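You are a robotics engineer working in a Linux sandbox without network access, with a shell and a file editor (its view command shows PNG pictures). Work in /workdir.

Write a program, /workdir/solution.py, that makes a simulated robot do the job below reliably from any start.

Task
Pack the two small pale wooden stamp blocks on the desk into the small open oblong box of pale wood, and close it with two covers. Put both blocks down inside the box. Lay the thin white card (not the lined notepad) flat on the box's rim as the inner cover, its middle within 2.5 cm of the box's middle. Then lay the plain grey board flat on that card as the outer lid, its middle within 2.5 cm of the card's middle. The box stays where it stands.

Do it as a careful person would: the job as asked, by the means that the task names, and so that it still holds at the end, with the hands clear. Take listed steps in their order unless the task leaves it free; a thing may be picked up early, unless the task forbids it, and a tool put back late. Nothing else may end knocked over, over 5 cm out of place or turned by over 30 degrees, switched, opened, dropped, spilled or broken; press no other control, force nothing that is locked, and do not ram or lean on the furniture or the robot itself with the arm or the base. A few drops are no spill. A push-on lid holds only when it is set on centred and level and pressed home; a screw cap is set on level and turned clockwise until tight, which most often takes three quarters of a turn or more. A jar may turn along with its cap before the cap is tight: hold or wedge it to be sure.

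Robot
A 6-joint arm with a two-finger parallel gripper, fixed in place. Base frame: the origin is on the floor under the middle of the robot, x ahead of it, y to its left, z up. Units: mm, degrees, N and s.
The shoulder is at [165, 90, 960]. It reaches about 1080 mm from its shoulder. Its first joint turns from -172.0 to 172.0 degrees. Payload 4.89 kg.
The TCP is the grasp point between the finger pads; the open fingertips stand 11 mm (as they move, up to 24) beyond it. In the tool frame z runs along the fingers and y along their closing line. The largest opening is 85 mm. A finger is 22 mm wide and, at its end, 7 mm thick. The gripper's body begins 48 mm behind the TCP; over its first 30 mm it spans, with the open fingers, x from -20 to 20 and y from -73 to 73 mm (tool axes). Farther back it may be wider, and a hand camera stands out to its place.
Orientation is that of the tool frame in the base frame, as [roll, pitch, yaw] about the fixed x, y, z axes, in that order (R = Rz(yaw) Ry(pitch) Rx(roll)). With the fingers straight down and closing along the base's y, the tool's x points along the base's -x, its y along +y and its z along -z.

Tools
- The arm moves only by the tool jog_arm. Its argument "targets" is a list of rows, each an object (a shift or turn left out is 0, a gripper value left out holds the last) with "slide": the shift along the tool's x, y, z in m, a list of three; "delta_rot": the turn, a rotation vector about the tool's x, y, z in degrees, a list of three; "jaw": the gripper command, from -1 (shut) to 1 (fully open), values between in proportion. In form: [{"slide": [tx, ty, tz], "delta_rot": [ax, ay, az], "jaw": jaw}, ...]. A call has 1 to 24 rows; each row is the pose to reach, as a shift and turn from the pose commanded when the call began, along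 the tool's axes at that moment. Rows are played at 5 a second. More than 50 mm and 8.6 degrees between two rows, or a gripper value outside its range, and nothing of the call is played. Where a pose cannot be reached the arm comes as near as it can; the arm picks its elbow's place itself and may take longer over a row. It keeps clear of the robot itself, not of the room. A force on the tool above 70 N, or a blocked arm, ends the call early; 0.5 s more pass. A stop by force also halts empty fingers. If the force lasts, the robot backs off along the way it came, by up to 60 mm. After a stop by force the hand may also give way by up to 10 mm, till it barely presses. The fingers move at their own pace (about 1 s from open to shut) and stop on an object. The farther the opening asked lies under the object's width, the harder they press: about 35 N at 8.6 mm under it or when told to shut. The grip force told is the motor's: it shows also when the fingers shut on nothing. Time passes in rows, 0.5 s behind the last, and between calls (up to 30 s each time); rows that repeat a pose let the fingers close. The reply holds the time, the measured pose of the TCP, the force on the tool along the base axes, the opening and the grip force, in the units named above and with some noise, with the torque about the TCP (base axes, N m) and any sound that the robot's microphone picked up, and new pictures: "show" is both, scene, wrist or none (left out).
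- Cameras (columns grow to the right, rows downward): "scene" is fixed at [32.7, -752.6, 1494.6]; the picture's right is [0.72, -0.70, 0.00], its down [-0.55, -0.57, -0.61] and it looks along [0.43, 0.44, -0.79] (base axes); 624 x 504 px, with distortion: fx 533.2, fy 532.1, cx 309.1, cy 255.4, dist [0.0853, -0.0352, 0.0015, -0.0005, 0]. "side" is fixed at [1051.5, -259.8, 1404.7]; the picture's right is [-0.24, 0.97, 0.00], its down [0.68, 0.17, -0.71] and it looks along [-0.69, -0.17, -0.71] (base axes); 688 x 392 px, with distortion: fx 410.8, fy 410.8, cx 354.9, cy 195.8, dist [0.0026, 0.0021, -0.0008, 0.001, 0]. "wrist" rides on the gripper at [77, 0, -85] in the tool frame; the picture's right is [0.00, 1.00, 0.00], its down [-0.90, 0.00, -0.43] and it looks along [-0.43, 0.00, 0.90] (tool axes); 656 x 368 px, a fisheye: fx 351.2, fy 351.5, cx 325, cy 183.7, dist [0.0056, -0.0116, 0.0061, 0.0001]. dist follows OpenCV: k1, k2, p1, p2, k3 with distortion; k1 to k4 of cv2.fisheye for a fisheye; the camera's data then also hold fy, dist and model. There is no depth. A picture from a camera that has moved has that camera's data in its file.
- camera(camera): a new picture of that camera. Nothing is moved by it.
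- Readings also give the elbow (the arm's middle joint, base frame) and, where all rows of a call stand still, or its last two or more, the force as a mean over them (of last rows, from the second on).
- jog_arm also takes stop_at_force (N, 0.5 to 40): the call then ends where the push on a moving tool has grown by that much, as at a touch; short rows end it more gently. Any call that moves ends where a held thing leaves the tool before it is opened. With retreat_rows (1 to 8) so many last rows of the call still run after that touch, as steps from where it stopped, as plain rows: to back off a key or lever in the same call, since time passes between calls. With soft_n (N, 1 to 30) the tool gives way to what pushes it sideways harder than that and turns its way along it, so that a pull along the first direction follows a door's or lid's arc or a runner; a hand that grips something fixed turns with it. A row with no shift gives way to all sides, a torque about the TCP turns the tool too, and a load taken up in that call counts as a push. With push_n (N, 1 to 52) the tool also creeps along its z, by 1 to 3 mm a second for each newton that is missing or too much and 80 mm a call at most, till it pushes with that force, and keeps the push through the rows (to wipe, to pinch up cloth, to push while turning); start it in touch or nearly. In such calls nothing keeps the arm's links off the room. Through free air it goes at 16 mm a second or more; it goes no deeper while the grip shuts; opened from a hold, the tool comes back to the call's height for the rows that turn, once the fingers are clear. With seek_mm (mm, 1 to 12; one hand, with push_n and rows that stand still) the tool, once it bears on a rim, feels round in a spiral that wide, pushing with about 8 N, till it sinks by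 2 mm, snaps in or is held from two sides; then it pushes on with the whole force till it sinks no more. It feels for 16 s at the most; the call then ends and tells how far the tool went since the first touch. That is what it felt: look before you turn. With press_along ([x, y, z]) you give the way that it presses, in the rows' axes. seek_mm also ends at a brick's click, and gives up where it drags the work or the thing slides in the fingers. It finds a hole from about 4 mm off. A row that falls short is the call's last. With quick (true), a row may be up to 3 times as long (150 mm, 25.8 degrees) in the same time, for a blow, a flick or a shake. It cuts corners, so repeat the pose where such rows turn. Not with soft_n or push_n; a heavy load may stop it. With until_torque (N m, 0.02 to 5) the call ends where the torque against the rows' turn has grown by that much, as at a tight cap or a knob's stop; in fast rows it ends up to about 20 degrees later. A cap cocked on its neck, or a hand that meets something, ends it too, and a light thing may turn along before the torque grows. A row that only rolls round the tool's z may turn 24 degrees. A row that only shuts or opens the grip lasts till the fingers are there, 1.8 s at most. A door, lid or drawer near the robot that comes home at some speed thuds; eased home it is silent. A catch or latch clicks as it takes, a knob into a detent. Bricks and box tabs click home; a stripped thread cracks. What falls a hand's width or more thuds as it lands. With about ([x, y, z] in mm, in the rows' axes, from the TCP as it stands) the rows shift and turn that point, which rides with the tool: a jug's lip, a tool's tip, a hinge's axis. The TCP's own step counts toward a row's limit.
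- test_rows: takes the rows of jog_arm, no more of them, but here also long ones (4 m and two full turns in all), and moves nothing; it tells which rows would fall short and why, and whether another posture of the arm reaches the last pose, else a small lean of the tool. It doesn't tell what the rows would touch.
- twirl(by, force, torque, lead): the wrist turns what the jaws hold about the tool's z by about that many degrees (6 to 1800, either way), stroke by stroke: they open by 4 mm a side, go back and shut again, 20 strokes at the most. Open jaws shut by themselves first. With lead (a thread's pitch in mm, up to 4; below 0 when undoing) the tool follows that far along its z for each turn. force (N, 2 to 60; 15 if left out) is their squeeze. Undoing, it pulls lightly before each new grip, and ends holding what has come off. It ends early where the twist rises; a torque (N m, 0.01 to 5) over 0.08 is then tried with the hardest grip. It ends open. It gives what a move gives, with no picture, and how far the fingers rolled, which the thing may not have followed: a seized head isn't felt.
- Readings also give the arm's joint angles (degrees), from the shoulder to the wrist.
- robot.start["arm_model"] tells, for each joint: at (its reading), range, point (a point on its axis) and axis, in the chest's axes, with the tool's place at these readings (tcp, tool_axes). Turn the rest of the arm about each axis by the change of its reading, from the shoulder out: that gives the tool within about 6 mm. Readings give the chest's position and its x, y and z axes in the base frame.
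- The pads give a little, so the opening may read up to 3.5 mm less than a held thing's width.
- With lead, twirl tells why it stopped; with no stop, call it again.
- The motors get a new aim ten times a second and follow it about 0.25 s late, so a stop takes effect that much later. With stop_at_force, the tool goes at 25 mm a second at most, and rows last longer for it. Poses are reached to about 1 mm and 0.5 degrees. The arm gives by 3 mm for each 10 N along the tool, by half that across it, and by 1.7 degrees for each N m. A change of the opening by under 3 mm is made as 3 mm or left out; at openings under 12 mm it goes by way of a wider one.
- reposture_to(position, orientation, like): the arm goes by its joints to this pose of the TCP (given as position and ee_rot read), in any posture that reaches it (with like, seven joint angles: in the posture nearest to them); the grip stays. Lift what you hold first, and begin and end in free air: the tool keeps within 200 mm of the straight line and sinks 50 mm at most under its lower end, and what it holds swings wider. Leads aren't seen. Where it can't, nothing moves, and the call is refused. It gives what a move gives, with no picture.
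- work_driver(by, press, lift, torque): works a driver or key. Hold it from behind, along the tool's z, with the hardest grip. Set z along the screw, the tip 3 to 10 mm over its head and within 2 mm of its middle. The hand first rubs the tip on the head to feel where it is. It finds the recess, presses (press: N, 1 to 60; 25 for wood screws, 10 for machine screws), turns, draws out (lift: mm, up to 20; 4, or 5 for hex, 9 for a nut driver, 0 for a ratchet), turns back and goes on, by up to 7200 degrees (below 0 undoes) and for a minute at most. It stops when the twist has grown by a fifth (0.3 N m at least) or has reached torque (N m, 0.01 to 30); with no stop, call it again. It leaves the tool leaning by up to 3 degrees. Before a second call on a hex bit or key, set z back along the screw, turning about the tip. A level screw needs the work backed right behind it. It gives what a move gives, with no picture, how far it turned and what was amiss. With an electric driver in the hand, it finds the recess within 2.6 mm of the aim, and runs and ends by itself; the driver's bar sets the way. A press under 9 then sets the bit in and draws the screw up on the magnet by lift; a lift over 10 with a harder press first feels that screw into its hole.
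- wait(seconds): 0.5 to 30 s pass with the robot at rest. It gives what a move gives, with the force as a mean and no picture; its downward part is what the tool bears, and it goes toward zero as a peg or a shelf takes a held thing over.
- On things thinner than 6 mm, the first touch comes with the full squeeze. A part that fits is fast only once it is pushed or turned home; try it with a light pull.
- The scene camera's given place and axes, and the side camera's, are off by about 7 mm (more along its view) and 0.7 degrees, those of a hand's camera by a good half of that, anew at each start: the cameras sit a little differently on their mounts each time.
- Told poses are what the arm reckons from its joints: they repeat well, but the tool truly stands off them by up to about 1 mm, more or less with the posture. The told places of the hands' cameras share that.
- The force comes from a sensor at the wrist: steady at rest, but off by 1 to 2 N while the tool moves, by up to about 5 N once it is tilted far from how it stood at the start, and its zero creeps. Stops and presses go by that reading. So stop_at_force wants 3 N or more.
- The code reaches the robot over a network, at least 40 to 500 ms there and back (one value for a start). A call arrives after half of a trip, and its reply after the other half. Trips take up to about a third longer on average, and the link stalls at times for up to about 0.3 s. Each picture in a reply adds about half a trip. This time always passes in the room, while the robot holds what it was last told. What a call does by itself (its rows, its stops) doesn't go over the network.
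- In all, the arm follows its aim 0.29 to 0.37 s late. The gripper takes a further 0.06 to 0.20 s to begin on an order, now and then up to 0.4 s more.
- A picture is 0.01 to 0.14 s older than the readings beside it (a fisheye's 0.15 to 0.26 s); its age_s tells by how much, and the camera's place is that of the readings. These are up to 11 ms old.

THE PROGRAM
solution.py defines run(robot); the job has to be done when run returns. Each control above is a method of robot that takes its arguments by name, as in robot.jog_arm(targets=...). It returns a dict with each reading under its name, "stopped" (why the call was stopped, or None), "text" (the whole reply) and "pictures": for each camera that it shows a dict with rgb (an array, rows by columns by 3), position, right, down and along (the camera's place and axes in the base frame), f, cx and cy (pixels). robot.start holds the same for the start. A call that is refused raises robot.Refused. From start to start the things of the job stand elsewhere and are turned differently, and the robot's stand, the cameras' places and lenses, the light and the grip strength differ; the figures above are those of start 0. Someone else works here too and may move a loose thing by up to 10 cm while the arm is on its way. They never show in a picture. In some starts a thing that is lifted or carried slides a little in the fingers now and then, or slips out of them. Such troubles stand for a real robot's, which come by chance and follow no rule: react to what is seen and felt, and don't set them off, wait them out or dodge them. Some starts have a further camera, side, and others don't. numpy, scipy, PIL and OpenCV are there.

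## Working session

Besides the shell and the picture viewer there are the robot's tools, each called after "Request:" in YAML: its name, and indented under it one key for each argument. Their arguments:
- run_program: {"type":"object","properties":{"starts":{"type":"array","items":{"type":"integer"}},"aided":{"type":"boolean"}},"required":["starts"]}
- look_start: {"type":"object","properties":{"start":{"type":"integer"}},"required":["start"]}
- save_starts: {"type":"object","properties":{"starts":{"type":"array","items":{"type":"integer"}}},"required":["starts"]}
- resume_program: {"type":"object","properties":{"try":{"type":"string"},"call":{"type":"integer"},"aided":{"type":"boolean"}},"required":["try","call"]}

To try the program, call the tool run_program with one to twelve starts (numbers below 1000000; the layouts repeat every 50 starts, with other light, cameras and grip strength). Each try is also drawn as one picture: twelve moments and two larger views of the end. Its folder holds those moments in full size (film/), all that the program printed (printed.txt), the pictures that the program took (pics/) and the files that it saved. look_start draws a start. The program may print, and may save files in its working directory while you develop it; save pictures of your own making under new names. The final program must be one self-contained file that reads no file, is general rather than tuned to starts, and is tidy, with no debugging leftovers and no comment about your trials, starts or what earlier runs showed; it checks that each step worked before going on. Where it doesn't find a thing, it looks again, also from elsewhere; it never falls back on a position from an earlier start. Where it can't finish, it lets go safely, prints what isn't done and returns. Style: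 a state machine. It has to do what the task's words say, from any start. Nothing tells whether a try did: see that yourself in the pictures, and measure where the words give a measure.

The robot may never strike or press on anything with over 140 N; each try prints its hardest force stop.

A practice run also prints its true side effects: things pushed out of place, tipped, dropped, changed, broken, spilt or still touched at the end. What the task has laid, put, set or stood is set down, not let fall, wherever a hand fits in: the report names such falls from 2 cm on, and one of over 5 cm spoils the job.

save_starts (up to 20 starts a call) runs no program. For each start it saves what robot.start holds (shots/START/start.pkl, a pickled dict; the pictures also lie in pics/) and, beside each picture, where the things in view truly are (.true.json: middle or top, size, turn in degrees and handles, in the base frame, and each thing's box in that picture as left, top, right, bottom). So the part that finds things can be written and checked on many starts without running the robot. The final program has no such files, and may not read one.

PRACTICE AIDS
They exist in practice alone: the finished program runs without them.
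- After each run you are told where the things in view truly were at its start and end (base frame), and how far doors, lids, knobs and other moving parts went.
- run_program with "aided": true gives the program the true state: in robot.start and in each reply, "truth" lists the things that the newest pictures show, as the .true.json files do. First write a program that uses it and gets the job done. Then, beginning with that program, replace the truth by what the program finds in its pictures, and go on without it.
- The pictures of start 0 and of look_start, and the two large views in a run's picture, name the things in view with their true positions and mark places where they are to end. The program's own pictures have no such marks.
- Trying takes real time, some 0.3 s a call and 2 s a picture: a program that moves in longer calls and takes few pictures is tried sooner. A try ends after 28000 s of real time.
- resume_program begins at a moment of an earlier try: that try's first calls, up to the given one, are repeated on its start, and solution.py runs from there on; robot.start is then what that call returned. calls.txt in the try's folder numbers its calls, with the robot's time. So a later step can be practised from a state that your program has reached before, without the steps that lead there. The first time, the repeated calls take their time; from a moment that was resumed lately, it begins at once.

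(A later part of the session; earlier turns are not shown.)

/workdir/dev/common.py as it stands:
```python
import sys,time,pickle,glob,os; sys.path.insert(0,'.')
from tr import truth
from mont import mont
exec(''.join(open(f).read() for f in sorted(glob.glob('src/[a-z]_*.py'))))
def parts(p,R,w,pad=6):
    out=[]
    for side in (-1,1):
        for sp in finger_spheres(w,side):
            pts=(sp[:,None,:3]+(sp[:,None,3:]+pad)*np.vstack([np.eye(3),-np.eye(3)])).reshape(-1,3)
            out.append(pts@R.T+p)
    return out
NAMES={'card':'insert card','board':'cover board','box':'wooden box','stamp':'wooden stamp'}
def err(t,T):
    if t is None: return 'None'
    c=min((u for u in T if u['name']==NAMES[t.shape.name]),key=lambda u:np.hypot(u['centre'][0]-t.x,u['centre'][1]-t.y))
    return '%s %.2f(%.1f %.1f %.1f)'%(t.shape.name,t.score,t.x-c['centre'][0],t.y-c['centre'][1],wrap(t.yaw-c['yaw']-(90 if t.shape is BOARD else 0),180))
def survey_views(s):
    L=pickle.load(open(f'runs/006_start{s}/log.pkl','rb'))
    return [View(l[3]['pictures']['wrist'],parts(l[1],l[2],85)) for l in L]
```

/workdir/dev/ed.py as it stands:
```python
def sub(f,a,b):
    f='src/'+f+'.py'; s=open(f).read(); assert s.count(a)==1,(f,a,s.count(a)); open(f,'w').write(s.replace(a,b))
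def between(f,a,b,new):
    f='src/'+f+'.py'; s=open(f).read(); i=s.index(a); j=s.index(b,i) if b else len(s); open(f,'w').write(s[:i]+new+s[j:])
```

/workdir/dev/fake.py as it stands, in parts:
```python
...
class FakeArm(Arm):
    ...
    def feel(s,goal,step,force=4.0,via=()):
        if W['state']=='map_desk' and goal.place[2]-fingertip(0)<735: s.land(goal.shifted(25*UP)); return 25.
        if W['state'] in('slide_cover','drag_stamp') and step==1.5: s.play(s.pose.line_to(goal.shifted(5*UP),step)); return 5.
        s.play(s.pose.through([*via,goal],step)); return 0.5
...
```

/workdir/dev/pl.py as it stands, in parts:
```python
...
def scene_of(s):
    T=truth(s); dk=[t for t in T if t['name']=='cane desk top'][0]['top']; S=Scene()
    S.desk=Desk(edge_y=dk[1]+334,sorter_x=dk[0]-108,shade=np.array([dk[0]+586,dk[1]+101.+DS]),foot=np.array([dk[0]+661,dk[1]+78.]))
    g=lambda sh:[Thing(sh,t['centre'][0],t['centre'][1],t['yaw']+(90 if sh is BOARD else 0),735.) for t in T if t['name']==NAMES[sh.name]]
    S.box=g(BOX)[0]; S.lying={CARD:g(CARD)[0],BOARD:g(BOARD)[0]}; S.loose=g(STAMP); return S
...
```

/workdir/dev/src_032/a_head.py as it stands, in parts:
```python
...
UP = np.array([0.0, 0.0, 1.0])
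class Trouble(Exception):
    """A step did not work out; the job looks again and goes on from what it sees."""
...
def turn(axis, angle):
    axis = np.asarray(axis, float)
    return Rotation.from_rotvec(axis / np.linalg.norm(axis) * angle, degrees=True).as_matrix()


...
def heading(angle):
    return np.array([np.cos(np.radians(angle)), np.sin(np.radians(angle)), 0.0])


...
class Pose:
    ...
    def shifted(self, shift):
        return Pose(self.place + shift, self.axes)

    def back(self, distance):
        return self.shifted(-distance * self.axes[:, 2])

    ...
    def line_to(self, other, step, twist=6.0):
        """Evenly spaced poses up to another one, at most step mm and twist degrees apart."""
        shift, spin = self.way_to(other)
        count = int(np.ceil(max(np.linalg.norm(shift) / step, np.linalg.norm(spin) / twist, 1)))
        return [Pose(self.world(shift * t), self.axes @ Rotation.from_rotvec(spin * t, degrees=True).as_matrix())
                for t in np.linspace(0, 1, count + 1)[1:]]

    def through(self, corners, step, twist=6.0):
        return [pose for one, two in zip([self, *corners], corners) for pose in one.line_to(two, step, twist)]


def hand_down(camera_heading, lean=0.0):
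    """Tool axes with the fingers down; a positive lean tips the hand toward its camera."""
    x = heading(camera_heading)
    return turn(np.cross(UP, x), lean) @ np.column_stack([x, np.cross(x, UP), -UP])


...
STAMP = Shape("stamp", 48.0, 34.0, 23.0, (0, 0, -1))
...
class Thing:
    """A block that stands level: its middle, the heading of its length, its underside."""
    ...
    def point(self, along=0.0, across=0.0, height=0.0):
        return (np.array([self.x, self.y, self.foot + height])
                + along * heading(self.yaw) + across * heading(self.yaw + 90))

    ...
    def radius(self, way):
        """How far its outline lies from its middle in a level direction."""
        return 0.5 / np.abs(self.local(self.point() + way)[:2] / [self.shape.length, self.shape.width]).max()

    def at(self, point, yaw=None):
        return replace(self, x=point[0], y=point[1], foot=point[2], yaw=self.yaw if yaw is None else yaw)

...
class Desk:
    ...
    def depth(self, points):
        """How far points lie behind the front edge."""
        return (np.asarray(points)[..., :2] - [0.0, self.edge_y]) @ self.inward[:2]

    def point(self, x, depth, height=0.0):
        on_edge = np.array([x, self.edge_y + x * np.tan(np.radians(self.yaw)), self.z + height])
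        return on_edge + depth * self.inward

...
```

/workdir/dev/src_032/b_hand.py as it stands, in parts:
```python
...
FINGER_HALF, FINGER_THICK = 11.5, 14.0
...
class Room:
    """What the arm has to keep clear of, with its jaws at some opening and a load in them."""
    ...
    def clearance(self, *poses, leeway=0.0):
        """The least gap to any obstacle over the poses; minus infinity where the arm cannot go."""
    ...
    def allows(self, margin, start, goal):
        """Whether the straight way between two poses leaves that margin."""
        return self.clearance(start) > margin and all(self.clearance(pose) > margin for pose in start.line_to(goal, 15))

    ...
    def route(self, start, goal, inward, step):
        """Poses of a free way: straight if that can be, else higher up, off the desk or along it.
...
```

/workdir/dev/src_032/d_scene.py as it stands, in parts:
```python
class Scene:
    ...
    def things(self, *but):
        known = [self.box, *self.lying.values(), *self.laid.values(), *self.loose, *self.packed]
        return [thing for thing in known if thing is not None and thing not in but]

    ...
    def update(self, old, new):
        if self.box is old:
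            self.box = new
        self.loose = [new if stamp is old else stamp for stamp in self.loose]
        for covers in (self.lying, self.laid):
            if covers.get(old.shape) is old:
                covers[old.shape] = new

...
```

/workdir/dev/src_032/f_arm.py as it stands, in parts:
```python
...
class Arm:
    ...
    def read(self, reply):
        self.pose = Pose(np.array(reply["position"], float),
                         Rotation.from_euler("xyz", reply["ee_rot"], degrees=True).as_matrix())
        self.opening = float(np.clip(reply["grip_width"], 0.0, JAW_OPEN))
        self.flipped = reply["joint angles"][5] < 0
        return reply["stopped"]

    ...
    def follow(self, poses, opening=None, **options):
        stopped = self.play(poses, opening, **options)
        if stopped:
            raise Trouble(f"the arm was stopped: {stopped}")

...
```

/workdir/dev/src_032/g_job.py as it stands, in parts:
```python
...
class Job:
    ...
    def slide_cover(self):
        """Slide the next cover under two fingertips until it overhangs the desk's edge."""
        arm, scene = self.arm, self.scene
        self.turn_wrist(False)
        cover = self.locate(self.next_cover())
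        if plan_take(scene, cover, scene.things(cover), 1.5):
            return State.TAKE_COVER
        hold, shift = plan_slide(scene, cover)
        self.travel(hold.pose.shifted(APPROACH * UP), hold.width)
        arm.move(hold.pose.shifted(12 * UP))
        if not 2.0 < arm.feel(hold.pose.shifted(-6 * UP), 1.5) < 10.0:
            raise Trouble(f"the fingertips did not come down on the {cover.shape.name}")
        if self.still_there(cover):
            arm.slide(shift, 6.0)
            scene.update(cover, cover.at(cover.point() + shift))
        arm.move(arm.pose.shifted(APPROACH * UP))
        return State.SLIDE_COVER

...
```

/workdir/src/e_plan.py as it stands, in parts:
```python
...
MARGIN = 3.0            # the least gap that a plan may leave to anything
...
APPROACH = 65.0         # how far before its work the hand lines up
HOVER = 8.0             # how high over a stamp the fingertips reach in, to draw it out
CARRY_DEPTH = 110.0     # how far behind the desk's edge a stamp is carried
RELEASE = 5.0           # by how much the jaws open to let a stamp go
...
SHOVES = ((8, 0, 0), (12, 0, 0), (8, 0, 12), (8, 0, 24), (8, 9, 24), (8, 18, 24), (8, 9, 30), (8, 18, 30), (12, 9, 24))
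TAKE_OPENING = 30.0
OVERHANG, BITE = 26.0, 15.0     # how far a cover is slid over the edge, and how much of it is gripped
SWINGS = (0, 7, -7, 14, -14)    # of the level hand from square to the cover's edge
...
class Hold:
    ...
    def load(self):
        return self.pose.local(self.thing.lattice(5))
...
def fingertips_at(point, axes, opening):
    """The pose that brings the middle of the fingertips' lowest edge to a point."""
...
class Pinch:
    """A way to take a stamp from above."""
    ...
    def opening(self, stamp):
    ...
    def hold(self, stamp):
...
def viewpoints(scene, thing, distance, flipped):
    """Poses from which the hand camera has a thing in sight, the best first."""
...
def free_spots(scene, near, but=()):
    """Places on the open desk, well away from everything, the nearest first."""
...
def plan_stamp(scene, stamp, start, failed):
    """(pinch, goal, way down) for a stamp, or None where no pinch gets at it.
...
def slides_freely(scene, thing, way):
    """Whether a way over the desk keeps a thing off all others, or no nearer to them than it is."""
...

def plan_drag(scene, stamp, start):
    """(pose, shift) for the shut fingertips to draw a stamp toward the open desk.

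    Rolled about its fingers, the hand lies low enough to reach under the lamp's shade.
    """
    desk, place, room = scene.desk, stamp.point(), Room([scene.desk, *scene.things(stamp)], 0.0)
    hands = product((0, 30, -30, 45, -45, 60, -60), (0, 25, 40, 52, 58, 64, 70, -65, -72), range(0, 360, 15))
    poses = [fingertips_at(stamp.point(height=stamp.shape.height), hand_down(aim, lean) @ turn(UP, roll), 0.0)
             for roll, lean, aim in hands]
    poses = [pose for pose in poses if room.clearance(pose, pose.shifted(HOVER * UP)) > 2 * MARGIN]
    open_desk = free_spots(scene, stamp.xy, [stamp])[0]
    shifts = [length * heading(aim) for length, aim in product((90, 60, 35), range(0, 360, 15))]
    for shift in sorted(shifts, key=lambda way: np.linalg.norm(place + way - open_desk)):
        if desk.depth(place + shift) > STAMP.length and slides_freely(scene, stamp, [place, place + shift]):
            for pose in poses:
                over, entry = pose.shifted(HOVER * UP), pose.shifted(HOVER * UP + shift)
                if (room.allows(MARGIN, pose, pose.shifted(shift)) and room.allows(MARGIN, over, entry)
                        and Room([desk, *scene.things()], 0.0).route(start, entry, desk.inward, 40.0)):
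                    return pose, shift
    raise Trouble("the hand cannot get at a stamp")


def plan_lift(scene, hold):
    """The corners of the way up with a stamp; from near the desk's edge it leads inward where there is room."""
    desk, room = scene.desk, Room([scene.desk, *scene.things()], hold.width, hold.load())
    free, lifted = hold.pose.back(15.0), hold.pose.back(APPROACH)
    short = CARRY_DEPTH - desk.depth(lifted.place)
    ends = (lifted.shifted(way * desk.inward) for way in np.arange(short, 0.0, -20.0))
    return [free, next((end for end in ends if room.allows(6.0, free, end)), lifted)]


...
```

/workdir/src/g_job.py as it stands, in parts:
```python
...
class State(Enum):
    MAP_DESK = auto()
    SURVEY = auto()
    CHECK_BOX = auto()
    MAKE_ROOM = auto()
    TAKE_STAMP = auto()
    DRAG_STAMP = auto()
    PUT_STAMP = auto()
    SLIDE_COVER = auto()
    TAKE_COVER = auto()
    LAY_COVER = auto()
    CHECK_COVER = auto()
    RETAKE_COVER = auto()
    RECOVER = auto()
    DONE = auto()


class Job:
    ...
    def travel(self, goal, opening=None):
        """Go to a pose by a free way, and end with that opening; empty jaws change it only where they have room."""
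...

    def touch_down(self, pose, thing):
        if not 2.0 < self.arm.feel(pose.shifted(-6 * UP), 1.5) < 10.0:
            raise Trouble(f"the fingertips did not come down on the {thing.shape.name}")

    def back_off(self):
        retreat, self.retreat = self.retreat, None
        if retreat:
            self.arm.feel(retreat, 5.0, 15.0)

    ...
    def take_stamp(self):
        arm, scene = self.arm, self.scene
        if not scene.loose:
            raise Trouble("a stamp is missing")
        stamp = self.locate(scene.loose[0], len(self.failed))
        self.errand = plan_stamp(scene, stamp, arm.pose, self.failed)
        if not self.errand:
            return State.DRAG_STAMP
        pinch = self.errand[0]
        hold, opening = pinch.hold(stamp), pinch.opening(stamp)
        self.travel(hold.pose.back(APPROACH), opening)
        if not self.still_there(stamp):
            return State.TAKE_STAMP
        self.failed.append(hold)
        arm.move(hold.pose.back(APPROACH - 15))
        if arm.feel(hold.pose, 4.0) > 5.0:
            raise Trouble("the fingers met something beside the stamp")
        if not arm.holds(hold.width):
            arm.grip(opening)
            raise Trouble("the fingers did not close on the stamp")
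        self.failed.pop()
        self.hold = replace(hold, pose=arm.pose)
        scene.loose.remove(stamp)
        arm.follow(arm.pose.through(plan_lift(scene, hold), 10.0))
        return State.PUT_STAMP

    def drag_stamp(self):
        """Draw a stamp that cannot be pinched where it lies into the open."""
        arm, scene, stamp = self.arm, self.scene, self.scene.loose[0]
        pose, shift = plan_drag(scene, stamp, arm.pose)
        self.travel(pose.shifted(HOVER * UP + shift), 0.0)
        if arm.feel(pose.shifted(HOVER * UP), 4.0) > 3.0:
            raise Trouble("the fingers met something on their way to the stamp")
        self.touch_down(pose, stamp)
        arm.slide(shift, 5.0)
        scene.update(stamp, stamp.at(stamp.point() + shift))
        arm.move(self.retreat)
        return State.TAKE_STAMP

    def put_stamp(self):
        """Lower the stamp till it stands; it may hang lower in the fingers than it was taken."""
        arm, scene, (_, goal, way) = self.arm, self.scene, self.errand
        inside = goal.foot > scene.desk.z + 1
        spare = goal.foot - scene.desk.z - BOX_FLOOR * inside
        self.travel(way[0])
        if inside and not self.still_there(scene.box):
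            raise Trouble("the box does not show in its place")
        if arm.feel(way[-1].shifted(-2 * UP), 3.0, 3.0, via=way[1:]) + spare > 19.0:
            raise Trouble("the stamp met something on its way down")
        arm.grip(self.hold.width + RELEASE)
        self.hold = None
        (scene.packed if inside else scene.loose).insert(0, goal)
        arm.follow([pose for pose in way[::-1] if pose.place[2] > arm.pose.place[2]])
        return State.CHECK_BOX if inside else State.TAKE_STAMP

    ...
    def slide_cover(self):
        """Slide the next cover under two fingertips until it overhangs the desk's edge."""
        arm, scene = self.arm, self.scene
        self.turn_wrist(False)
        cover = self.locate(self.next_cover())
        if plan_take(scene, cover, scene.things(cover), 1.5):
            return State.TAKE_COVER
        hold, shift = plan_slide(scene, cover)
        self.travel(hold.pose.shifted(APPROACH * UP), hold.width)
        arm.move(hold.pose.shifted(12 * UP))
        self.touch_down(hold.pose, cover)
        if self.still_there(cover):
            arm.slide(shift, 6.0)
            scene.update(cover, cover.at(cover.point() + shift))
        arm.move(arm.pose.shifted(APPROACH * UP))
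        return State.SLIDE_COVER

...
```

```bash
cd /workdir && cat /tmp/u16.py; cat dev/ed.py; grep -n "drag" dev/*.py | grep -v solution_; sed -n 1,200p dev/fake.py
```

```text
exec(open('/workdir/dev/pl.py').read().split('if __na'+'me__')[0])
from multiprocessing import Pool
def job(b):
    S=scene_of(b[0]); st=Thing(STAMP,*b[2:],735.); S.loose[b[1]]=st; out=[]; t0=time.time()
    for k in range(4):
        V=viewpoints(S,st,200,False)
        if not V: out.append('NOVIEW'); break
        if plan_stamp(S,st,V[0],[]): out.append('OK'); break
        try: p,sh=plan_drag(S,st,V[0])
        except Trouble: out.append('FAIL'); break
        out.append('drag%s z%s y%.2f'%(sh[:2].round().astype(int).tolist(),p.axes[:,2].round(1).tolist(),p.axes[2,1])); n=st.at(st.point()+sh); S.update(st,n); st=n
    return b[0],*out,'%.0fs'%(time.time()-t0)
if __name__=='__main__':
    B=[(25,0,614.,-609.,72.)]+pickle.load(open('dev/wedged.pkl','rb'))
    with Pool(2) as P:
        for r in P.map(job,B): print(*r)
def sub(f,a,b):
    f='src/'+f+'.py'; s=open(f).read(); assert s.count(a)==1,(f,a,s.count(a)); open(f,'w').write(s.replace(a,b))
def between(f,a,b,new):
    f='src/'+f+'.py'; s=open(f).read(); i=s.index(a); j=s.index(b,i) if b else len(s); open(f,'w').write(s[:i]+new+s[j:])
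dev/e2.py:15:    a.go(a.p+[0,20,0],step=4,push_n=5); a.say('drag');pic('c1')
dev/e2.py:16:    a.go(a.p+[0,15,0],step=4,push_n=5); a.say('drag');pic('c2')
dev/e3.py:21:    a.go(a.p+[-100,36,0],step=8,push_n=5); a.say('drag')
dev/fake.py:50:        if W['state'] in('slide_cover','drag_stamp') and step==1.5: s.play(s.pose.line_to(goal.shifted(5*UP),step)); return 5.
dev/hook.py:94:_spyfn('plan_drag',lambda r:(r[0].place.round(),r[0].axes[:,2].round(2),r[0].axes[:,1].round(2),r[1].round()))
# fake.py 'range' [trouble rate]: the real state machine on a kinematic arm, perception = belief + noise
exec(open('/workdir/dev/pl.py').read().split('if __na'+'me__')[0])
import io,contextlib,traceback
from multiprocessing import Pool
RATE=float(sys.argv[2]) if len(sys.argv)>2 else 0.0
W={}
def jitter(t,mm,deg): r=W['r']; return moved(t,[r.normal(0,mm),r.normal(0,mm),r.normal(0,deg)])
def fits(S,n,t):
    d=S.desk; P=n.lattice(9)
    if d.depth(P).min()<0 or P[:,0].min()<d.sorter_x+20 or P[:,0].max()>d.sorter_x+108+720: return False
    if np.linalg.norm(P[:,:2]-d.foot,axis=1).min()<80: return False
    return all(min(o.distance(P).min(),n.distance(o.lattice(9)).min())>10 for o in S.things(t))
def shove(S,t,lo,hi):
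    r=W['r']
    for k in range(500):
        n=t.at(t.point()+r.uniform(lo,hi)*heading(r.uniform(0,360)),t.yaw+r.uniform(-5,5)*(t.shape is not BOX))
        if fits(S,n,t) and np.linalg.norm(n.xy-S.desk.shade)>{'stamp':60,'box':120}.get(n.shape.name,0): return n
    return t
class FakeArm(Arm):
    def __init__(s,robot): s.pose=Pose(np.array([438.5,-237.4,988.8]),hand_down(0)); s.opening=85.; s.flipped=False
    def land(s,p):
        r=W['r']; s.pose=Pose(p.place+r.normal(0,.5,3),p.axes@Rotation.from_rotvec(r.normal(0,.25,3),degrees=True).as_matrix())
    def play(s,poses,opening=None,**o):
        r=W['r']; job=W['job']; S=job.scene
        last=s.pose
        for p in poses:
            sh,sp=last.way_to(p); last=p
            if np.linalg.norm(sh)>50 or np.linalg.norm(sp)>8.6: W['notes'].append('LONGROW %s %.0f %.1f'%(W['state'],np.linalg.norm(sh),np.linalg.norm(sp)))
            f=posture(p,s.flipped)
            if f is None: W['notes'].append('UNREACH '+W['state']); raise Trouble('fell short')
            st=Room([],min(s.opening,opening if opening is not None else 99),flipped=s.flipped).strain(*f).max()
            if job.mapped:
                ws=[s.opening]+([opening] if opening is not None and not job.hold and opening>0 else [])
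                ws=ws if p is poses[0] or len(poses)<3 or opening is None or opening<s.opening else ws[-1:]
                lamp=replace(W['S'].desk,edge_y=-9999.)
                c=min(Room([lamp],w,job.hold and job.hold.load(),s.flipped).clearance(p,leeway=99) for w in ws)
                if c<-5: W['notes'].append('LAMP %s %.0f'%(W['state'],c))
            if st>1.5: W['notes'].append('STRAIN %s %.0f'%(W['state'],st))
        if opening is not None and not (job.hold and opening==0): s.opening=opening
        if len(poses)>2 and job.mapped and W['left']>0 and W['state'] not in('recover','') and r.random()<RATE:
            W['left']-=1; s.land(poses[r.integers(len(poses))]); h=job.hold; tag='stop'
            if h and h.thing.shape.name=='stamp' and r.random()<.6:
                n=replace(h.thing,x=s.pose.place[0],y=s.pose.place[1],foot=735.,yaw=r.uniform(0,360),shape=[STAMP,STAMP,STAMP_ON_SIDE,STAMP_ON_END,STAMP_ON_BACK][r.integers(5)])
                m=shove(S,n,0,60); m=m if m is not n else shove(S,n,0,200); W['back'].append(m); W['empty']=True; tag='drop'
            elif h: W['back'].append(h.thing)
            W['notes'].append('%s@%s'%(tag,W['state'])); raise Trouble('injected')
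        s.land(poses[-1])
    def feel(s,goal,step,force=4.0,via=()):
        if W['state']=='map_desk' and goal.place[2]-fingertip(0)<735: s.land(goal.shifted(25*UP)); return 25.
        if W['state'] in('slide_cover','drag_stamp') and step==1.5: s.play(s.pose.line_to(goal.shifted(5*UP),step)); return 5.
        s.play(s.pose.through([*via,goal],step)); return 0.5
    def holds(s,w):
        if W.pop('empty',False): s.opening=0.; return False
        s.opening=w; return True
    def reposture(s,goal,f): s.land(goal); s.flipped=f
    def view(s,load=None): return None
class FakeScene(Scene):
    def prepare(s,v): return v
    def read_desk(s,v):
        r=W['r']; T=W['S']; d=T.desk; s.box,s.lying,s.loose=T.box,T.lying,T.loose
        s.desk=Desk(edge_y=d.edge_y+r.normal(0,1.5),yaw=r.normal(0,.15),sorter_x=d.sorter_x+r.normal(0,3),shade=d.shade+r.normal(0,2.5,2),foot=d.foot+r.normal(0,3,2))
    def read_things(s,v):
        for t in W['back']:
            if t.shape.name=='stamp': s.loose.append(t)
            elif t.foot<750: s.lying[t.shape]=t
            else: s.laid[t.shape]=t
        W['back']=[]; s.loose.sort(key=lambda t:-np.linalg.norm(t.xy-s.desk.shade))
    def recalibrate(s,v): pass
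    def confirm(s,v,t): return True
    def read_packed(s,v):
        if W.pop('shoved',False):
            st=s.packed[0]; side=-np.sign(free_stretch(s)[1]); s.packed=[st.at(s.box.point(37*side,0,5),s.box.yaw+90)]
        s.packed=[replace(jitter(t,.7,0),foot=s.box.foot+5) for t in s.packed]; s.packed=[replace(t,yaw=s.box.yaw+90+W['r'].choice([0,0,5,-5])) for t in s.packed]; return s.packed
    def recognise(s,v,t):
        n=jitter(t,2.,.7) if t.shape in(CARD,BOARD) else jitter(t,.4,.2); s.update(t,n); return n
_Scene=Scene; Scene=FakeScene; Arm=FakeArm
def _state(name):
    old=getattr(Job,name)
    def new(self):
        W['state']=name; W['seq'].append(''.join(w[0] for w in name.split('_')).upper())
        try: res=old(self)
        except Exception as e:
            if str(e)!='injected':
                W['notes'].append('!%s:%s'%(name,str(e)[-34:]) if isinstance(e,Trouble) else 'BUG '+traceback.format_exc()[-400:])
                if self.hold and not W['back']: W['back'].append(self.hold.thing)
            raise
        finally: W['state']=''
        if name=='make_room': W['shoved']=True
        return res
    setattr(Job,name,new)
for _s in State:
    if hasattr(Job,_s.name.lower()): _state(_s.name.lower())
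def one(seed):
    t0=time.time(); W.clear(); W.update(r=np.random.default_rng(seed),notes=[],seq=[],back=[],left=3,state='')
    S=scene_of(seed%50)
    if seed>=50 and seed<10000:
        for t in S.things(): S.update(t,shove(S,t,0,25 if t.shape is BOX else 60))
    W['S']=S; job=W['job']=Job(None); buf=io.StringIO()
    with contextlib.redirect_stdout(buf): job.run()
    L=buf.getvalue().strip().split('\n'); ok=L[-1]=='Done.' and not any('parked' in l for l in L)
    notes=['%s x%d'%kv if kv[1]>1 else kv[0] for kv in Counter(W['notes']).items()]
    return seed,ok,notes,len(W['seq']),time.time()-t0,L[-2:]
if __name__=='__main__':
    n=good=0
    with Pool(2) as P:
        for seed,ok,notes,k,t,L in P.imap(one,eval(sys.argv[1])):
            n+=1; good+=ok
            if not ok or any(x[0].isupper() or x[0]=='!' for x in notes): print(seed,'ok' if ok else 'FAIL',*notes,'| states',k,'%.0fs'%t,'' if ok else L[-1],flush=True)
    print(good,'of',n)
```

```bash
cd /workdir && cat src/d_scene.py; cat dev/hook.py
```

```text
class Scene:
    """What is known of the desk and of the things of the job."""

    def __init__(self):
        self.desk = Desk()
        self.mount = np.zeros(6)    # the hand camera's true seat
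        self.box = None
        self.lying, self.laid = {}, {}      # the covers on the desk and on the box, by shape
        self.loose, self.packed = [], []    # the stamps on the desk and in the box
        self.phantoms = []          # where a stamp was sought from close by in vain

    def things(self, *but):
        known = [self.box, *self.lying.values(), *self.laid.values(), *self.loose, *self.packed]
        return [thing for thing in known if thing is not None and thing not in but]

    def support(self, shape):
        return self.laid[CARD] if shape is BOARD else self.box

    def prepare(self, views):
        for view in views:
            view.seat(self.mount)
            view.lay_flat(self.desk)
        return views

    def read_edge(self, views):
        edge = find_edge(views, self.desk.z)
        if edge is None:
            raise Trouble("the desk's front edge is not to be seen")
        self.desk.edge_y, self.desk.yaw = edge

    def read_desk(self, views):
        """Find the camera's seat, the desk's edge and the tall things from the overview."""
        desk = self.desk
        self.read_edge(self.prepare(views)[:2])
        large = self.pick_out(self.prepare(views[:1]), [BOX, CARD, BOARD])
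        self.mount, large = calibrate(views, desk, list(large.values()), self.mount)
        self.read_edge(self.prepare(views))
        shade = find_lamp_part(views, desk.area((250, 950), (100, 500), 8), SHADE_RADIUS, desk.z + SHADE_RIM)
        if shade is None:
            raise Trouble("the lamp is not to be seen")
        desk.shade = shade
        around = shade + grid(span(130, 8), span(130, 8))
        foot = find_lamp_part(self.prepare(views), around, FOOT_RADIUS, desk.z + FOOT_HEIGHT / 2)
        desk.foot = shade if foot is None else foot
        desk.sorter_x = find_sorter(views, desk, large)

    def pick_out(self, views, shapes, screens=()):
        """Large things anywhere on the desk, by shape; the best match is taken first."""
        spots, found = self.desk.area((-100, 950), (0, 330), 6), {}
        matches = [search(views, self.desk, shape, spots, self.desk.z, screens) for shape in shapes]
        for match in sorted(filter(None, matches), key=lambda thing: -thing.score):
            if any(match.gap_to(other) < 70 for other in found.values()):
                match = search(views, self.desk, match.shape, spots, self.desk.z, [*screens, *found.values()])
            if match:
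                found[match.shape] = match
        return found

    def seek_stamp(self, views, spots, screens):
        """The best match of a stamp on the desk or, failing a sure one, on a cover that lies there."""
        matches = [search_stamp(views, self.desk, spots, self.desk.z, screens)]
        if not matches[0] or matches[0].score < SURE_MATCH:
            for cover in self.lying.values():
                near = spots[cover.distance(np.insert(spots, 2, cover.top, 1)) < 20]
                rough = search_stamp(views, self.desk, near, cover.top, screens)
                matches.append(rough and search_stamp(views, self.desk, around(rough, 20.0), cover.top, screens))
        return best_of(matches)

    def read_stamps(self, views, screens):
        """The likeliest places of the stamps that are not in the box yet; the one farther from the lamp first."""
        desk, found = self.desk, []
        spots = np.vstack([desk.area((desk.sorter_x + 15, 950), (0, 380), 5),      # before the keyboard
                           desk.area((desk.shade[0] - 270, 950), (380, 560), 5)])   # and beside it
        for _ in range(2 - len(self.packed)):
            matches = (self.seek_stamp(views, spots, [*screens, *found, *more]) for more in (self.phantoms, []))
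            found += islice(filter(None, matches), 1)
            for stamp in found:
                spots = spots[np.linalg.norm(spots - stamp.xy, axis=1) > STAMP.width]
        return sorted(found, key=lambda stamp: (stamp.score < GOOD_MATCH, -np.linalg.norm(stamp.xy - desk.shade)))

    def seek_top_cover(self, views, spots):
        """The best match of the bare card on the box or of the board on the card."""
        matches, card = [search(views, self.desk, CARD, spots, self.box.top)], self.laid.get(CARD)
        if card:    # its ends stand out under the board, and in a bright light they look just like it
            ends = [replace(card.at(card.point(along)), shape=replace(CARD, length=24.0)) for along in (-62, 62)]
            matches += [search(views, self.desk, BOARD, spots, card.top, screens) for screens in ([], ends)]
        return best_of(matches)

    def read_things(self, views):
        """Find afresh what lies on the desk and on the box."""
        laid = self.read_laid(views) if len(self.packed) == 2 else {}
        wanted = [shape for shape in (CARD, BOARD) if shape not in laid] + [BOX] * (not laid)
        found = self.pick_out(views, wanted, [self.box, *laid.values()] if laid else [])
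        found = {shape: sharpen(views, self.desk, thing) for shape, thing in found.items()}
        if not laid:
            if BOX not in found or found[BOX].score < FAIR_MATCH:
                raise Trouble("the box is not to be seen")
            self.box = found.pop(BOX)
        self.lying, self.laid = found, laid
        self.loose = self.read_stamps(views, [self.box])

    def read_laid(self, views):
        """The covers that lie on the box; the board hides most of the card."""
        top = self.seek_top_cover(views, around(self.box, 70.0))
        if not top or top.score < GOOD_MATCH:
            return {}
        return {CARD: top} if top.shape is CARD else {CARD: self.laid[CARD], BOARD: top}

    def read_packed(self, views):
        """The stamps that show in the box."""
        self.packed = [stamp for stamp in find_packed(views[0], self.box) if stamp.score > 0.6]
        return self.packed

    def screens(self, thing):
        """What may hide a thing, or be taken for it."""
        return [other for other in self.things(thing, *self.packed) if other.top > thing.top - 1 or other in self.loose]

    def confirm(self, view, thing):
        """Whether a close view, which shows only a part of a thing, has it still in its place."""
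        poses = [thing.x, thing.y, thing.yaw] + grid(span(4, 2), span(4, 2), span(2, 1))
        sight = self.prepare([view])[0].free(self.screens(thing))
        return rate([view], [sight], self.desk, thing.shape, poses, thing.foot, 3.5, True).max() > GOOD_MATCH

    def recognise(self, views, thing):
        """Find a known thing again, near its last place, and note where it is now."""
        screens, spots = self.screens(thing), around(thing, 110.0)
        if thing in self.loose:
            match = self.seek_stamp(views, spots, screens)
        elif thing in self.laid.values():
            match = self.seek_top_cover(views, spots)
        else:
            match = search(views, self.desk, thing.shape, spots, thing.foot, screens, thing.yaw)
        if not match or match.score < FAIR_MATCH or match.shape.name != thing.shape.name:
            return None
        match = sharpen(views, self.desk, match, screens)
        self.update(thing, match)
        return match

    def update(self, old, new):
        if self.box is old:
            self.box = new
        self.loose = [new if stamp is old else stamp for stamp in self.loose]
        for covers in (self.lying, self.laid):
            if covers.get(old.shape) is old:
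                covers[old.shape] = new

    def set_height(self, z):
        for thing in self.things():
            self.update(thing, replace(thing, foot=thing.foot + z - self.desk.z))
        self.desk.z = z

    def recalibrate(self, views):
        things = self.things()
        self.mount, fitted = calibrate(self.prepare(views), self.desk, things, self.mount)
        for old, new in zip(things, fitted):
            self.update(old, new)


# ======== dev hook ========
import pickle as _pk, time as _tm, traceback as _tb
_N={'card':'insert card','board':'cover board','box':'wooden box','stamp':'wooden stamp'}
_LOG=open('log.txt','w'); _T={}; _ALL={}; _H={}; _VIEWS=[]; _CALLS=[0]; _NOW=[0.0]
def _log(*a):
    print(*a,file=_LOG,flush=True)
def _err(t):
    if t is None: return 'None'
    s=str(t.shape.rubber and t.shape is not STAMP and (t.shape.height,) or '')+'%s@(%.0f,%.0f,%.0f,y%.0f) s%.2f'%(t.shape.name,t.x,t.y,t.foot,t.yaw,t.score)
    c=_T.get(_N[t.shape.name])
    if not c: return s
    c=min(c,key=lambda u:np.hypot(u['centre'][0]-t.x,u['centre'][1]-t.y))
    return s+' e(%.1f %.1f %.1f)'%(t.x-c['centre'][0],t.y-c['centre'][1],wrap(t.yaw-c['yaw']-(90 if t.shape is BOARD else 0),180))
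class _Spy:
    def __init__(s,r): s._r=r; s.start=r.start; s.Refused=r.Refused; s._note(r.start)
    def _note(s,d):
        new={}
        for t in d.get('truth') or []:
            if t['name'] in _N.values(): new.setdefault(t['name'],[]).append(t)
        for k,v in new.items():
            f=lambda L:[(u['centre'],u['yaw'],u['tilt']) for u in L]
            ch=[x for x in f(v) if x not in f(_T.get(k,[]))]
            job=_JOB[0]; hold=job and job.hold
            if hold and _N[hold.thing.shape.name]==k and 'position' in d:
                P=Pose(np.array(d['position']),Rotation.from_euler('xyz',d['ee_rot'],degrees=True).as_matrix())
                u=min(f(v),key=lambda x:np.linalg.norm(P.place-x[0])); loc=P.local(np.array(u[0]))
                if _H.get('h') is not hold: _H.update(h=hold,loc=hold.pose.local(hold.thing.point(height=hold.thing.shape.height/2)),n=0)
                if np.linalg.norm(loc-_H['loc'])>(2.5 if _H['n'] else 5): _log('** SLID',k,_STATE[0],'#',_CALLS[0],(loc-_H['loc']).round(1),u)
                _H.update(loc=loc,n=1); ch=[x for x in ch if x!=u]
            for x in ch:
                old=min(f(_ALL.get(k,[])) or [x],key=lambda o:np.linalg.norm(np.subtract(o[0],x[0]))); dist=np.linalg.norm(np.subtract(old[0],x[0]))
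                mine=(_STATE[0]=='slide_cover' and 'position' in d and np.linalg.norm(np.subtract(d['position'],x[0]))<95) or _STATE[0]=='make_room' or (k=='wooden stamp' and dist>115)
                _log('** MOVED' if dist>6 and not mine else '      truth',k,x,*(['from',old,_STATE[0],'#',_CALLS[0]] if dist>6 and not mine else []))
            _ALL[k]=v if len(v)>=len(_ALL.get(k,[])) else v+[max(_ALL[k],key=lambda o:np.linalg.norm(np.subtract(o['centre'],v[0]['centre'])))]
        _T.update(new)
    def __getattr__(s,name):
        fn=getattr(s._r,name)
        def call(**kw):
            _CALLS[0]+=1
            d=fn(**kw); _NOW[0]=d.get('t',_NOW[0])
            if 'position' in d:
                _log('   #%d %s n%d %s t%.0f p%s F%s w%.1f q%s %s'%(_CALLS[0],name[:3],len(kw.get('targets',[])),{k:v for k,v in kw.items() if k in('stop_at_force','push_n')} or '',d['t'],d['position'],d['ft_force'],d['grip_width'],[int(x) for x in np.delete(d['joint angles'],2)],(d['stopped'] or '')[:60]))
                for line in d['text'].split('\n'):
                    if line.split(':')[0] not in ('t','position','ee_rot','ft_force','ft_torque','grip_width','gripper_force','joint angles','elbow','chest position','chest axes','stopped','truth','mean force',"joints allow a turn about the tool's z of") and not line.startswith('stopped in'): _log('      |',line[:200])
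            else: _log('   #%d %s'%(_CALLS[0],name))
            s._note(d)
            return d
        return call
def _wrap(cls,name,after):
    old=getattr(cls,name)
    def new(self,*a,**k):
        r=old(self,*a,**k); after(self,r,*a); return r
    setattr(cls,name,new)
_wrap(Scene,'recognise',lambda s,r,v,t:_log('  recognise',t.shape.name,_err(r)))
_wrap(Scene,'read_packed',lambda s,r,v:_log('  packed',*[_err(t) for t in r]))
_wrap(Scene,'read_things',lambda s,r,v:_log('  things',*[_err(t) for t in s.things()]))
_wrap(Scene,'recalibrate',lambda s,r,v:_log('  recal',np.round(s.mount,1),'z',s.desk.z,*[_err(t) for t in s.things()]))
_wrap(Scene,'read_desk',lambda s,r,v:_log('  desk',s.desk,np.round(s.mount,1)))
def _saveview(arm,view,*a):
    import copy
    _VIEWS.append(dict(call=_CALLS[0],state=_STATE[0],place=arm.pose.place,axes=arm.pose.axes,opening=arm.opening,picture=view.picture,parts=view.hand_parts,truth=copy.deepcopy(_T),
        desk=dict(vars(_JOB[0].scene.desk)),mount=_JOB[0].scene.mount,things=[(t.shape.name,t.x,t.y,t.yaw,t.foot) for t in _JOB[0].scene.things()]))
_wrap(Arm,'view',_saveview)
_STATE=['']; _JOB=[None]; _SEQ=[]
def _state(name):
    old=getattr(Job,name)
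    def new(self):
        _STATE[0]=name; _SEQ.append(''.join(w[0] for w in name.split('_')).upper() if name!='check_cover' else 'CC'); _SEQ[-1]=_SEQ[-1]; _log('==',name,'call',_CALLS[0],'t',_NOW[0])
        try: return old(self)
        except Exception as e:
            _log('!!',repr(e))
            if not isinstance(e,Trouble): _log(_tb.format_exc()); print('NOT A TROUBLE',repr(e))
            raise
    setattr(Job,name,new)
for _s in State:
    if hasattr(Job,_s.name.lower()): _state(_s.name.lower())
def _spyfn(name,show):
    old=globals()[name]
    def new(*a,**k):
        r=old(*a,**k); _log('  ',name,show(r)); return r
    globals()[name]=new
_spyfn('plan_stamp',lambda r:r and r[0])
_wrap(Scene,'confirm',lambda s,r,v,t:_log('  confirm',t.shape.name,r))
_spyfn('plan_slide',lambda r:(r[0].pose.place.round(),r[1].round(),r[0].width,r[0].pose.axes[:,2].round(2),round(bearing(r[0].pose.axes[:,0]))))
_spyfn('plan_lay',lambda r:(r[0].place.round(1),r[0].axes[:,2].round(2),r[1]))
def run(robot):
    t0=_tm.time(); job=_JOB[0]=Job(_Spy(robot))
    try: job.run()
    except Exception: _log(_tb.format_exc()); print(_tb.format_exc()[-600:])
    _log('SEQ',*_SEQ); print(' '.join(_SEQ),'| t %.0f calls %d pics %d real %.0f'%(_NOW[0],_CALLS[0],len(_VIEWS),_tm.time()-t0))
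    _pk.dump(_VIEWS,open('views.pkl','wb'))
_spyfn('plan_drag',lambda r:(r[0].place.round(),r[0].axes[:,2].round(2),r[0].axes[:,1].round(2),r[1].round()))
```

```bash
cd /workdir && export OMP_NUM_THREADS=1 && diff dev/src_032/g_job.py src/g_job.py; cat > /tmp/ed1.py <<'EOF'
exec(open('dev/ed.py').read())
between('e_plan','def plan_drag(','def plan_lift(','''def plan_sweep(scene, stamp, start):
    """(first pose, last pose) for the shut fingers to sweep a stamp toward the open desk.

    They come down behind it.  Leaning and rolled, the hand lies low enough to reach under the lamp's shade.
    """
    desk, place = scene.desk, stamp.point()
    room, ahead = Room([desk, *scene.things()], 0.0), Room([desk, *scene.things(stamp)], 0.0)
    open_desk = free_spots(scene, stamp.xy, [stamp])[0]
    sweeps = [(aim, length * heading(aim)) for length, aim in product((60, 35), range(0, 360, 15))]
    for aim, shift in sorted(sweeps, key=lambda sweep: np.linalg.norm(place + sweep[1] - open_desk)):
        if desk.depth(place + shift) < STAMP.length or not slides_freely(scene, stamp, [place, place + shift]):
            continue
        for lean, side, roll, run_up in SWEEPING_HANDS:
            behind = stamp.point(height=6.0) - (stamp.radius(heading(aim)) + run_up) * heading(aim)
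            first = fingertips_at(behind, hand_down(aim + side, lean) @ turn(UP, roll), 0.0)
            last = first.shifted(shift + (run_up - FINGER_THICK) * heading(aim))
            if (room.allows(MARGIN, first, first.back(APPROACH)) and ahead.allows(MARGIN, last, first)
                    and room.route(start, first.back(APPROACH), desk.inward, 40.0)):
                return first, last
    raise Trouble("the hand cannot get at a stamp")


''')
sub('e_plan','''HOVER = 8.0             # how high over a stamp the fingertips reach in, to draw it out
''','')
sub('e_plan','''TAKE_OPENING = 30.0
''','''SWEEPING_HANDS = list(product((0, 25, 40, 50, 60), (180, 135, -135, 105, -105, 90, -90, 75, -75),
                              (0, 30, -30, 60, -60, 90, -90, 135, -135, 180), (22.0, 32.0)))
TAKE_OPENING = 30.0
''')
between('g_job','    def drag_stamp(','    def put_stamp(','''    def sweep_stamp(self):
        """Push a stamp that cannot be pinched where it lies into the open."""
        arm, scene, stamp = self.arm, self.scene, self.scene.loose[0]
        first, last = plan_sweep(scene, stamp, arm.pose)
        self.travel(first.back(APPROACH), 0.0)
        if arm.feel(first, 4.0) > 3.0:
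            raise Trouble("the fingers met something behind the stamp")
        arm.feel(last, 4.0, 5.0)
        scene.update(stamp, stamp.at(stamp.point() + (arm.pose.place - first.place) * [0.8, 0.8, 0.0]))
        arm.follow(arm.pose.through([first, self.retreat], 15.0))
        return State.TAKE_STAMP

''')
sub('g_job','return State.DRAG_STAMP','return State.SWEEP_STAMP')
sub('g_job','    DRAG_STAMP = auto()','    SWEEP_STAMP = auto()')
between('g_job','    def touch_down(','    def back_off(','')
sub('g_job','''        self.touch_down(hold.pose, cover)
''','''        if not 2.0 < arm.feel(hold.pose.shifted(-6 * UP), 1.5) < 10.0:
            raise Trouble(f"the fingertips did not come down on the {cover.shape.name}")
''')
EOF
python3 /tmp/ed1.py; sed -i "s/^_spyfn('plan_drag'.*/_spyfn('plan_sweep',lambda r:(r[0].place.round(),r[0].axes[:,2].round(2),r[0].axes[:,1].round(2),(r[1].place-r[0].place).round()))/" dev/hook.py
sed -i "s/in('slide_cover','drag_stamp')/=='slide_cover'/" dev/fake.py
./build.sh dev
cat > /tmp/u16.py <<'EOF'
exec(open('/workdir/dev/pl.py').read().split('if __na'+'me__')[0])
from multiprocessing import Pool
def job(b):
    S=scene_of(b[0]); st=Thing(STAMP,*b[2:],735.); S.loose[b[1]]=st; out=[]; t0=time.time()
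    for k in range(4):
        V=viewpoints(S,st,200,False)
        if not V: out.append('NOVIEW'); break
        if plan_stamp(S,st,V[0],[]): out.append('OK'); break
        try: p,q=plan_sweep(S,st,V[0])
        except Trouble: out.append('FAIL'); break
        sh=(q.place-p.place)*.8
        out.append('sweep%s z%s y%.2f'%(sh[:2].round().astype(int).tolist(),p.axes[:,2].round(1).tolist(),p.axes[2,1])); n=st.at(st.point()+sh); S.update(st,n); st=n
    return b[0],np.round(b[2:]),*out,'%.0fs'%(time.time()-t0)
if __name__=='__main__':
    B=[(25,0,614.,-609.,72.)]+pickle.load(open('dev/wedged.pkl','rb'))
    with Pool(2) as P:
        for r in P.imap(job,B): print(*r,flush=True)
EOF
time python3 /tmp/u16.py
```

```text
19a20
>     DRAG_STAMP = auto()
159a161,164
>     def touch_down(self, pose, thing):
>         if not 2.0 < self.arm.feel(pose.shifted(-6 * UP), 1.5) < 10.0:
>             raise Trouble(f"the fingertips did not come down on the {thing.shape.name}")
> 
235a241,242
>         if not self.errand:
>             return State.DRAG_STAMP
253a261,273
>     def drag_stamp(self):
>         """Draw a stamp that cannot be pinched where it lies into the open."""
>         arm, scene, stamp = self.arm, self.scene, self.scene.loose[0]
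>         pose, shift = plan_drag(scene, stamp, arm.pose)
>         self.travel(pose.shifted(HOVER * UP + shift), 0.0)
>         if arm.feel(pose.shifted(HOVER * UP), 4.0) > 3.0:
>             raise Trouble("the fingers met something on their way to the stamp")
>         self.touch_down(pose, stamp)
>         arm.slide(shift, 5.0)
>         scene.update(stamp, stamp.at(stamp.point() + shift))
>         arm.move(self.retreat)
>         return State.TAKE_STAMP
> 
286,287c306
<         if not 2.0 < arm.feel(hold.pose.shifted(-6 * UP), 1.5) < 10.0:
<             raise Trouble(f"the fingertips did not come down on the {cover.shape.name}")
---
>         self.touch_down(hold.pose, cover)
1958 solution.py
25 [ 614. -609.   72.] FAIL 8s
3 [ 738. -567.  146.] FAIL 5s
8 [ 630. -600.   82.] FAIL 7s
15 [ 631. -601. -169.] sweep[30, 30] z[0.7, -0.4, -0.6] y-0.38 FAIL 14s
20 [ 584. -656.  149.] sweep[30, 17] z[0.6, -0.2, -0.8] y0.56 FAIL 18s
20 [ 582. -650.  157.] sweep[41, 11] z[0.6, 0.2, -0.8] y-0.32 FAIL 19s
37 [ 691. -638.   25.] FAIL 7s
38 [ 608. -527.   86.] FAIL 9s
38 [ 597. -542.   82.] sweep[30, 17] z[0.6, -0.2, -0.8] y0.56 FAIL 16s
39 [ 622. -586.  -83.] sweep[34, 0] z[0.6, -0.0, -0.8] y0.56 FAIL 17s
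44 [ 636. -949.   72.] FAIL 14s
44 [ 645. -969.   78.] FAIL 14s
44 [ 573. -975.   82.] FAIL 17s
44 [ 532. -984.   79.] FAIL 16s
44 [  498. -1005.    74.] FAIL 18s
44 [ 605. -955.   71.] FAIL 16s
44 [ 632. -976.   68.] FAIL 14s
44 [ 636. -987.   75.] FAIL 15s
47 [ 715. -601.  -87.] sweep[-14, 53] z[0.8, 0.2, -0.5] y0.87 OK 13s
real	2m14.219s
user	3m54.606s
sys	0m0.202s
```

```bash
cd /workdir && export OMP_NUM_THREADS=1; cat > /tmp/u17.py <<'EOF'
exec(open('/workdir/dev/pl.py').read().split('if __na'+'me__')[0])
from multiprocessing import Pool
def job(b):
    S=scene_of(b[0]); st=Thing(STAMP,*b[2:],735.); S.loose[b[1]]=st; t0=time.time(); res=[]
    obs=[S.desk,*S.things(st)]
    for q,lean,shift,skew,play in product(range(4),(-78,-72,-66,-60,-54,-45,-36,55,60),(0,.6,.85,-.6),(0,13,-13,27,-27),(8,)):
        p=Pinch(q,lean,shift,skew,play); pose=p.hold(st).pose
        c=Room(obs,p.opening(st)).clearance(pose)
        if c>0: c=min(c,Room(obs,p.opening(st)).clearance(*pose.line_to(pose.back(APPROACH),15)))
        res.append((round(c,1),q,lean,shift,skew))
    res.sort(reverse=True)
    return b[0],np.round(b[2:]),'shade',np.round(st.xy-S.desk.shade),'foot',np.round(st.xy-S.desk.foot),'box',np.round(S.box.xy-st.xy),[tuple(map(float,r)) for r in res[:3]]
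if __name__=='__main__':
    B=[(25,0,614.,-609.,72.)]+pickle.load(open('dev/wedged.pkl','rb'))
    with Pool(2) as P:
        for r in P.imap(job,B): print(*r,flush=True)
EOF
time python3 /tmp/u17.py
```

```text
25 [ 614. -609.   72.] shade [-22.  35.] foot [-97.  58.] box [44. 88.] [(-3.2, 3.0, -72.0, -0.6, 27.0), (-4.9, 2.0, 55.0, 0.85, -27.0), (-4.9, 2.0, 55.0, 0.6, -27.0)]
3 [ 738. -567.  146.] shade [ 2. 77.] foot [-73. 100.] box [-5. 69.] [(-6.0, 1.0, 55.0, 0.85, -27.0), (-7.1, 1.0, 55.0, 0.85, -13.0), (-8.5, 1.0, 55.0, 0.6, -13.0)]
8 [ 630. -600.   82.] shade [-6. 44.] foot [-81.  67.] box [40. 71.] [(-5.1, 0.0, 55.0, -0.6, 0.0), (-6.0, 1.0, 55.0, 0.85, 27.0), (-7.5, 2.0, 55.0, 0.0, -27.0)]
15 [ 631. -601. -169.] shade [-5. 43.] foot [-80.  66.] box [68. 78.] [(-4.9, 0.0, 55.0, 0.85, 27.0), (-4.9, 0.0, 55.0, 0.85, 13.0), (-4.9, 0.0, 55.0, 0.85, 0.0)]
20 [ 584. -656.  149.] shade [-52.  38.] foot [-127.   61.] box [26. 93.] [(1.7, 3.0, -66.0, -0.6, -27.0), (0.7, 2.0, -66.0, -0.6, 27.0), (-1.3, 2.0, -60.0, -0.6, 27.0)]
20 [ 582. -650.  157.] shade [-54.  44.] foot [-129.   67.] box [28. 87.] [(3.7, 2.0, -66.0, -0.6, 27.0), (3.1, 2.0, -60.0, -0.6, 27.0), (2.7, 2.0, -54.0, -0.6, 27.0)]
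37 [ 691. -638.   25.] shade [ 5. 56.] foot [-70.  79.] box [89. 59.] [(-4.9, 2.0, 55.0, -0.6, -13.0), (-4.9, 2.0, 55.0, -0.6, -27.0), (-4.9, 0.0, 55.0, 0.85, 27.0)]
38 [ 608. -527.   86.] shade [-28.  67.] foot [-103.   90.] box [19. 74.] [(-4.9, 2.0, 55.0, 0.85, -27.0), (-4.9, 2.0, 55.0, 0.6, -27.0), (-5.7, 2.0, 55.0, 0.0, -27.0)]
38 [ 597. -542.   82.] shade [-39.  52.] foot [-114.   75.] box [30. 89.] [(-1.9, 3.0, -60.0, -0.6, 13.0), (-4.9, 2.0, 55.0, 0.85, -13.0), (-4.9, 2.0, 55.0, 0.85, -27.0)]
39 [ 622. -586.  -83.] shade [-64.  58.] foot [-139.   81.] box [20. 74.] [(-3.8, 1.0, -72.0, -0.6, 27.0), (-4.2, 1.0, -72.0, 0.0, 27.0), (-4.5, 1.0, -66.0, -0.6, 27.0)]
44 [ 636. -949.   72.] shade [ -50. -255.] foot [-125. -232.] box [-42. 273.] [(-inf, 3.0, 60.0, 0.85, 27.0), (-inf, 3.0, 60.0, 0.85, 13.0), (-inf, 3.0, 60.0, 0.85, 0.0)]
44 [ 645. -969.   78.] shade [ -41. -275.] foot [-116. -252.] box [-51. 293.] [(-inf, 3.0, 60.0, 0.85, 27.0), (-inf, 3.0, 60.0, 0.85, 13.0), (-inf, 3.0, 60.0, 0.85, 0.0)]
44 [ 573. -975.   82.] shade [-113. -281.] foot [-188. -258.] box [ 21. 299.] [(-inf, 3.0, 60.0, 0.85, 27.0), (-inf, 3.0, 60.0, 0.85, 13.0), (-inf, 3.0, 60.0, 0.85, 0.0)]
44 [ 532. -984.   79.] shade [-154. -290.] foot [-229. -267.] box [ 62. 308.] [(-inf, 3.0, 60.0, 0.85, 27.0), (-inf, 3.0, 60.0, 0.85, 13.0), (-inf, 3.0, 60.0, 0.85, 0.0)]
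44 [  498. -1005.    74.] shade [-188. -311.] foot [-263. -288.] box [ 96. 329.] [(-inf, 3.0, 60.0, 0.85, 27.0), (-inf, 3.0, 60.0, 0.85, 13.0), (-inf, 3.0, 60.0, 0.85, 0.0)]
44 [ 605. -955.   71.] shade [ -81. -261.] foot [-156. -238.] box [-11. 279.] [(-inf, 3.0, 60.0, 0.85, 27.0), (-inf, 3.0, 60.0, 0.85, 13.0), (-inf, 3.0, 60.0, 0.85, 0.0)]
44 [ 632. -976.   68.] shade [ -54. -282.] foot [-129. -259.] box [-38. 300.] [(-inf, 3.0, 60.0, 0.85, 27.0), (-inf, 3.0, 60.0, 0.85, 13.0), (-inf, 3.0, 60.0, 0.85, 0.0)]
44 [ 636. -987.   75.] shade [ -50. -293.] foot [-125. -270.] box [-42. 311.] [(-inf, 3.0, 60.0, 0.85, 27.0), (-inf, 3.0, 60.0, 0.85, 13.0), (-inf, 3.0, 60.0, 0.85, 0.0)]
47 [ 715. -601.  -87.] shade [-21.  -7.] foot [-96.  16.] box [ 97. 137.] [(-3.9, 1.0, -72.0, -0.6, 13.0), (-4.0, 1.0, -72.0, -0.6, 27.0), (-4.9, 2.0, 55.0, 0.85, 27.0)]
real	0m4.220s
user	0m5.627s
sys	0m0.088s
```

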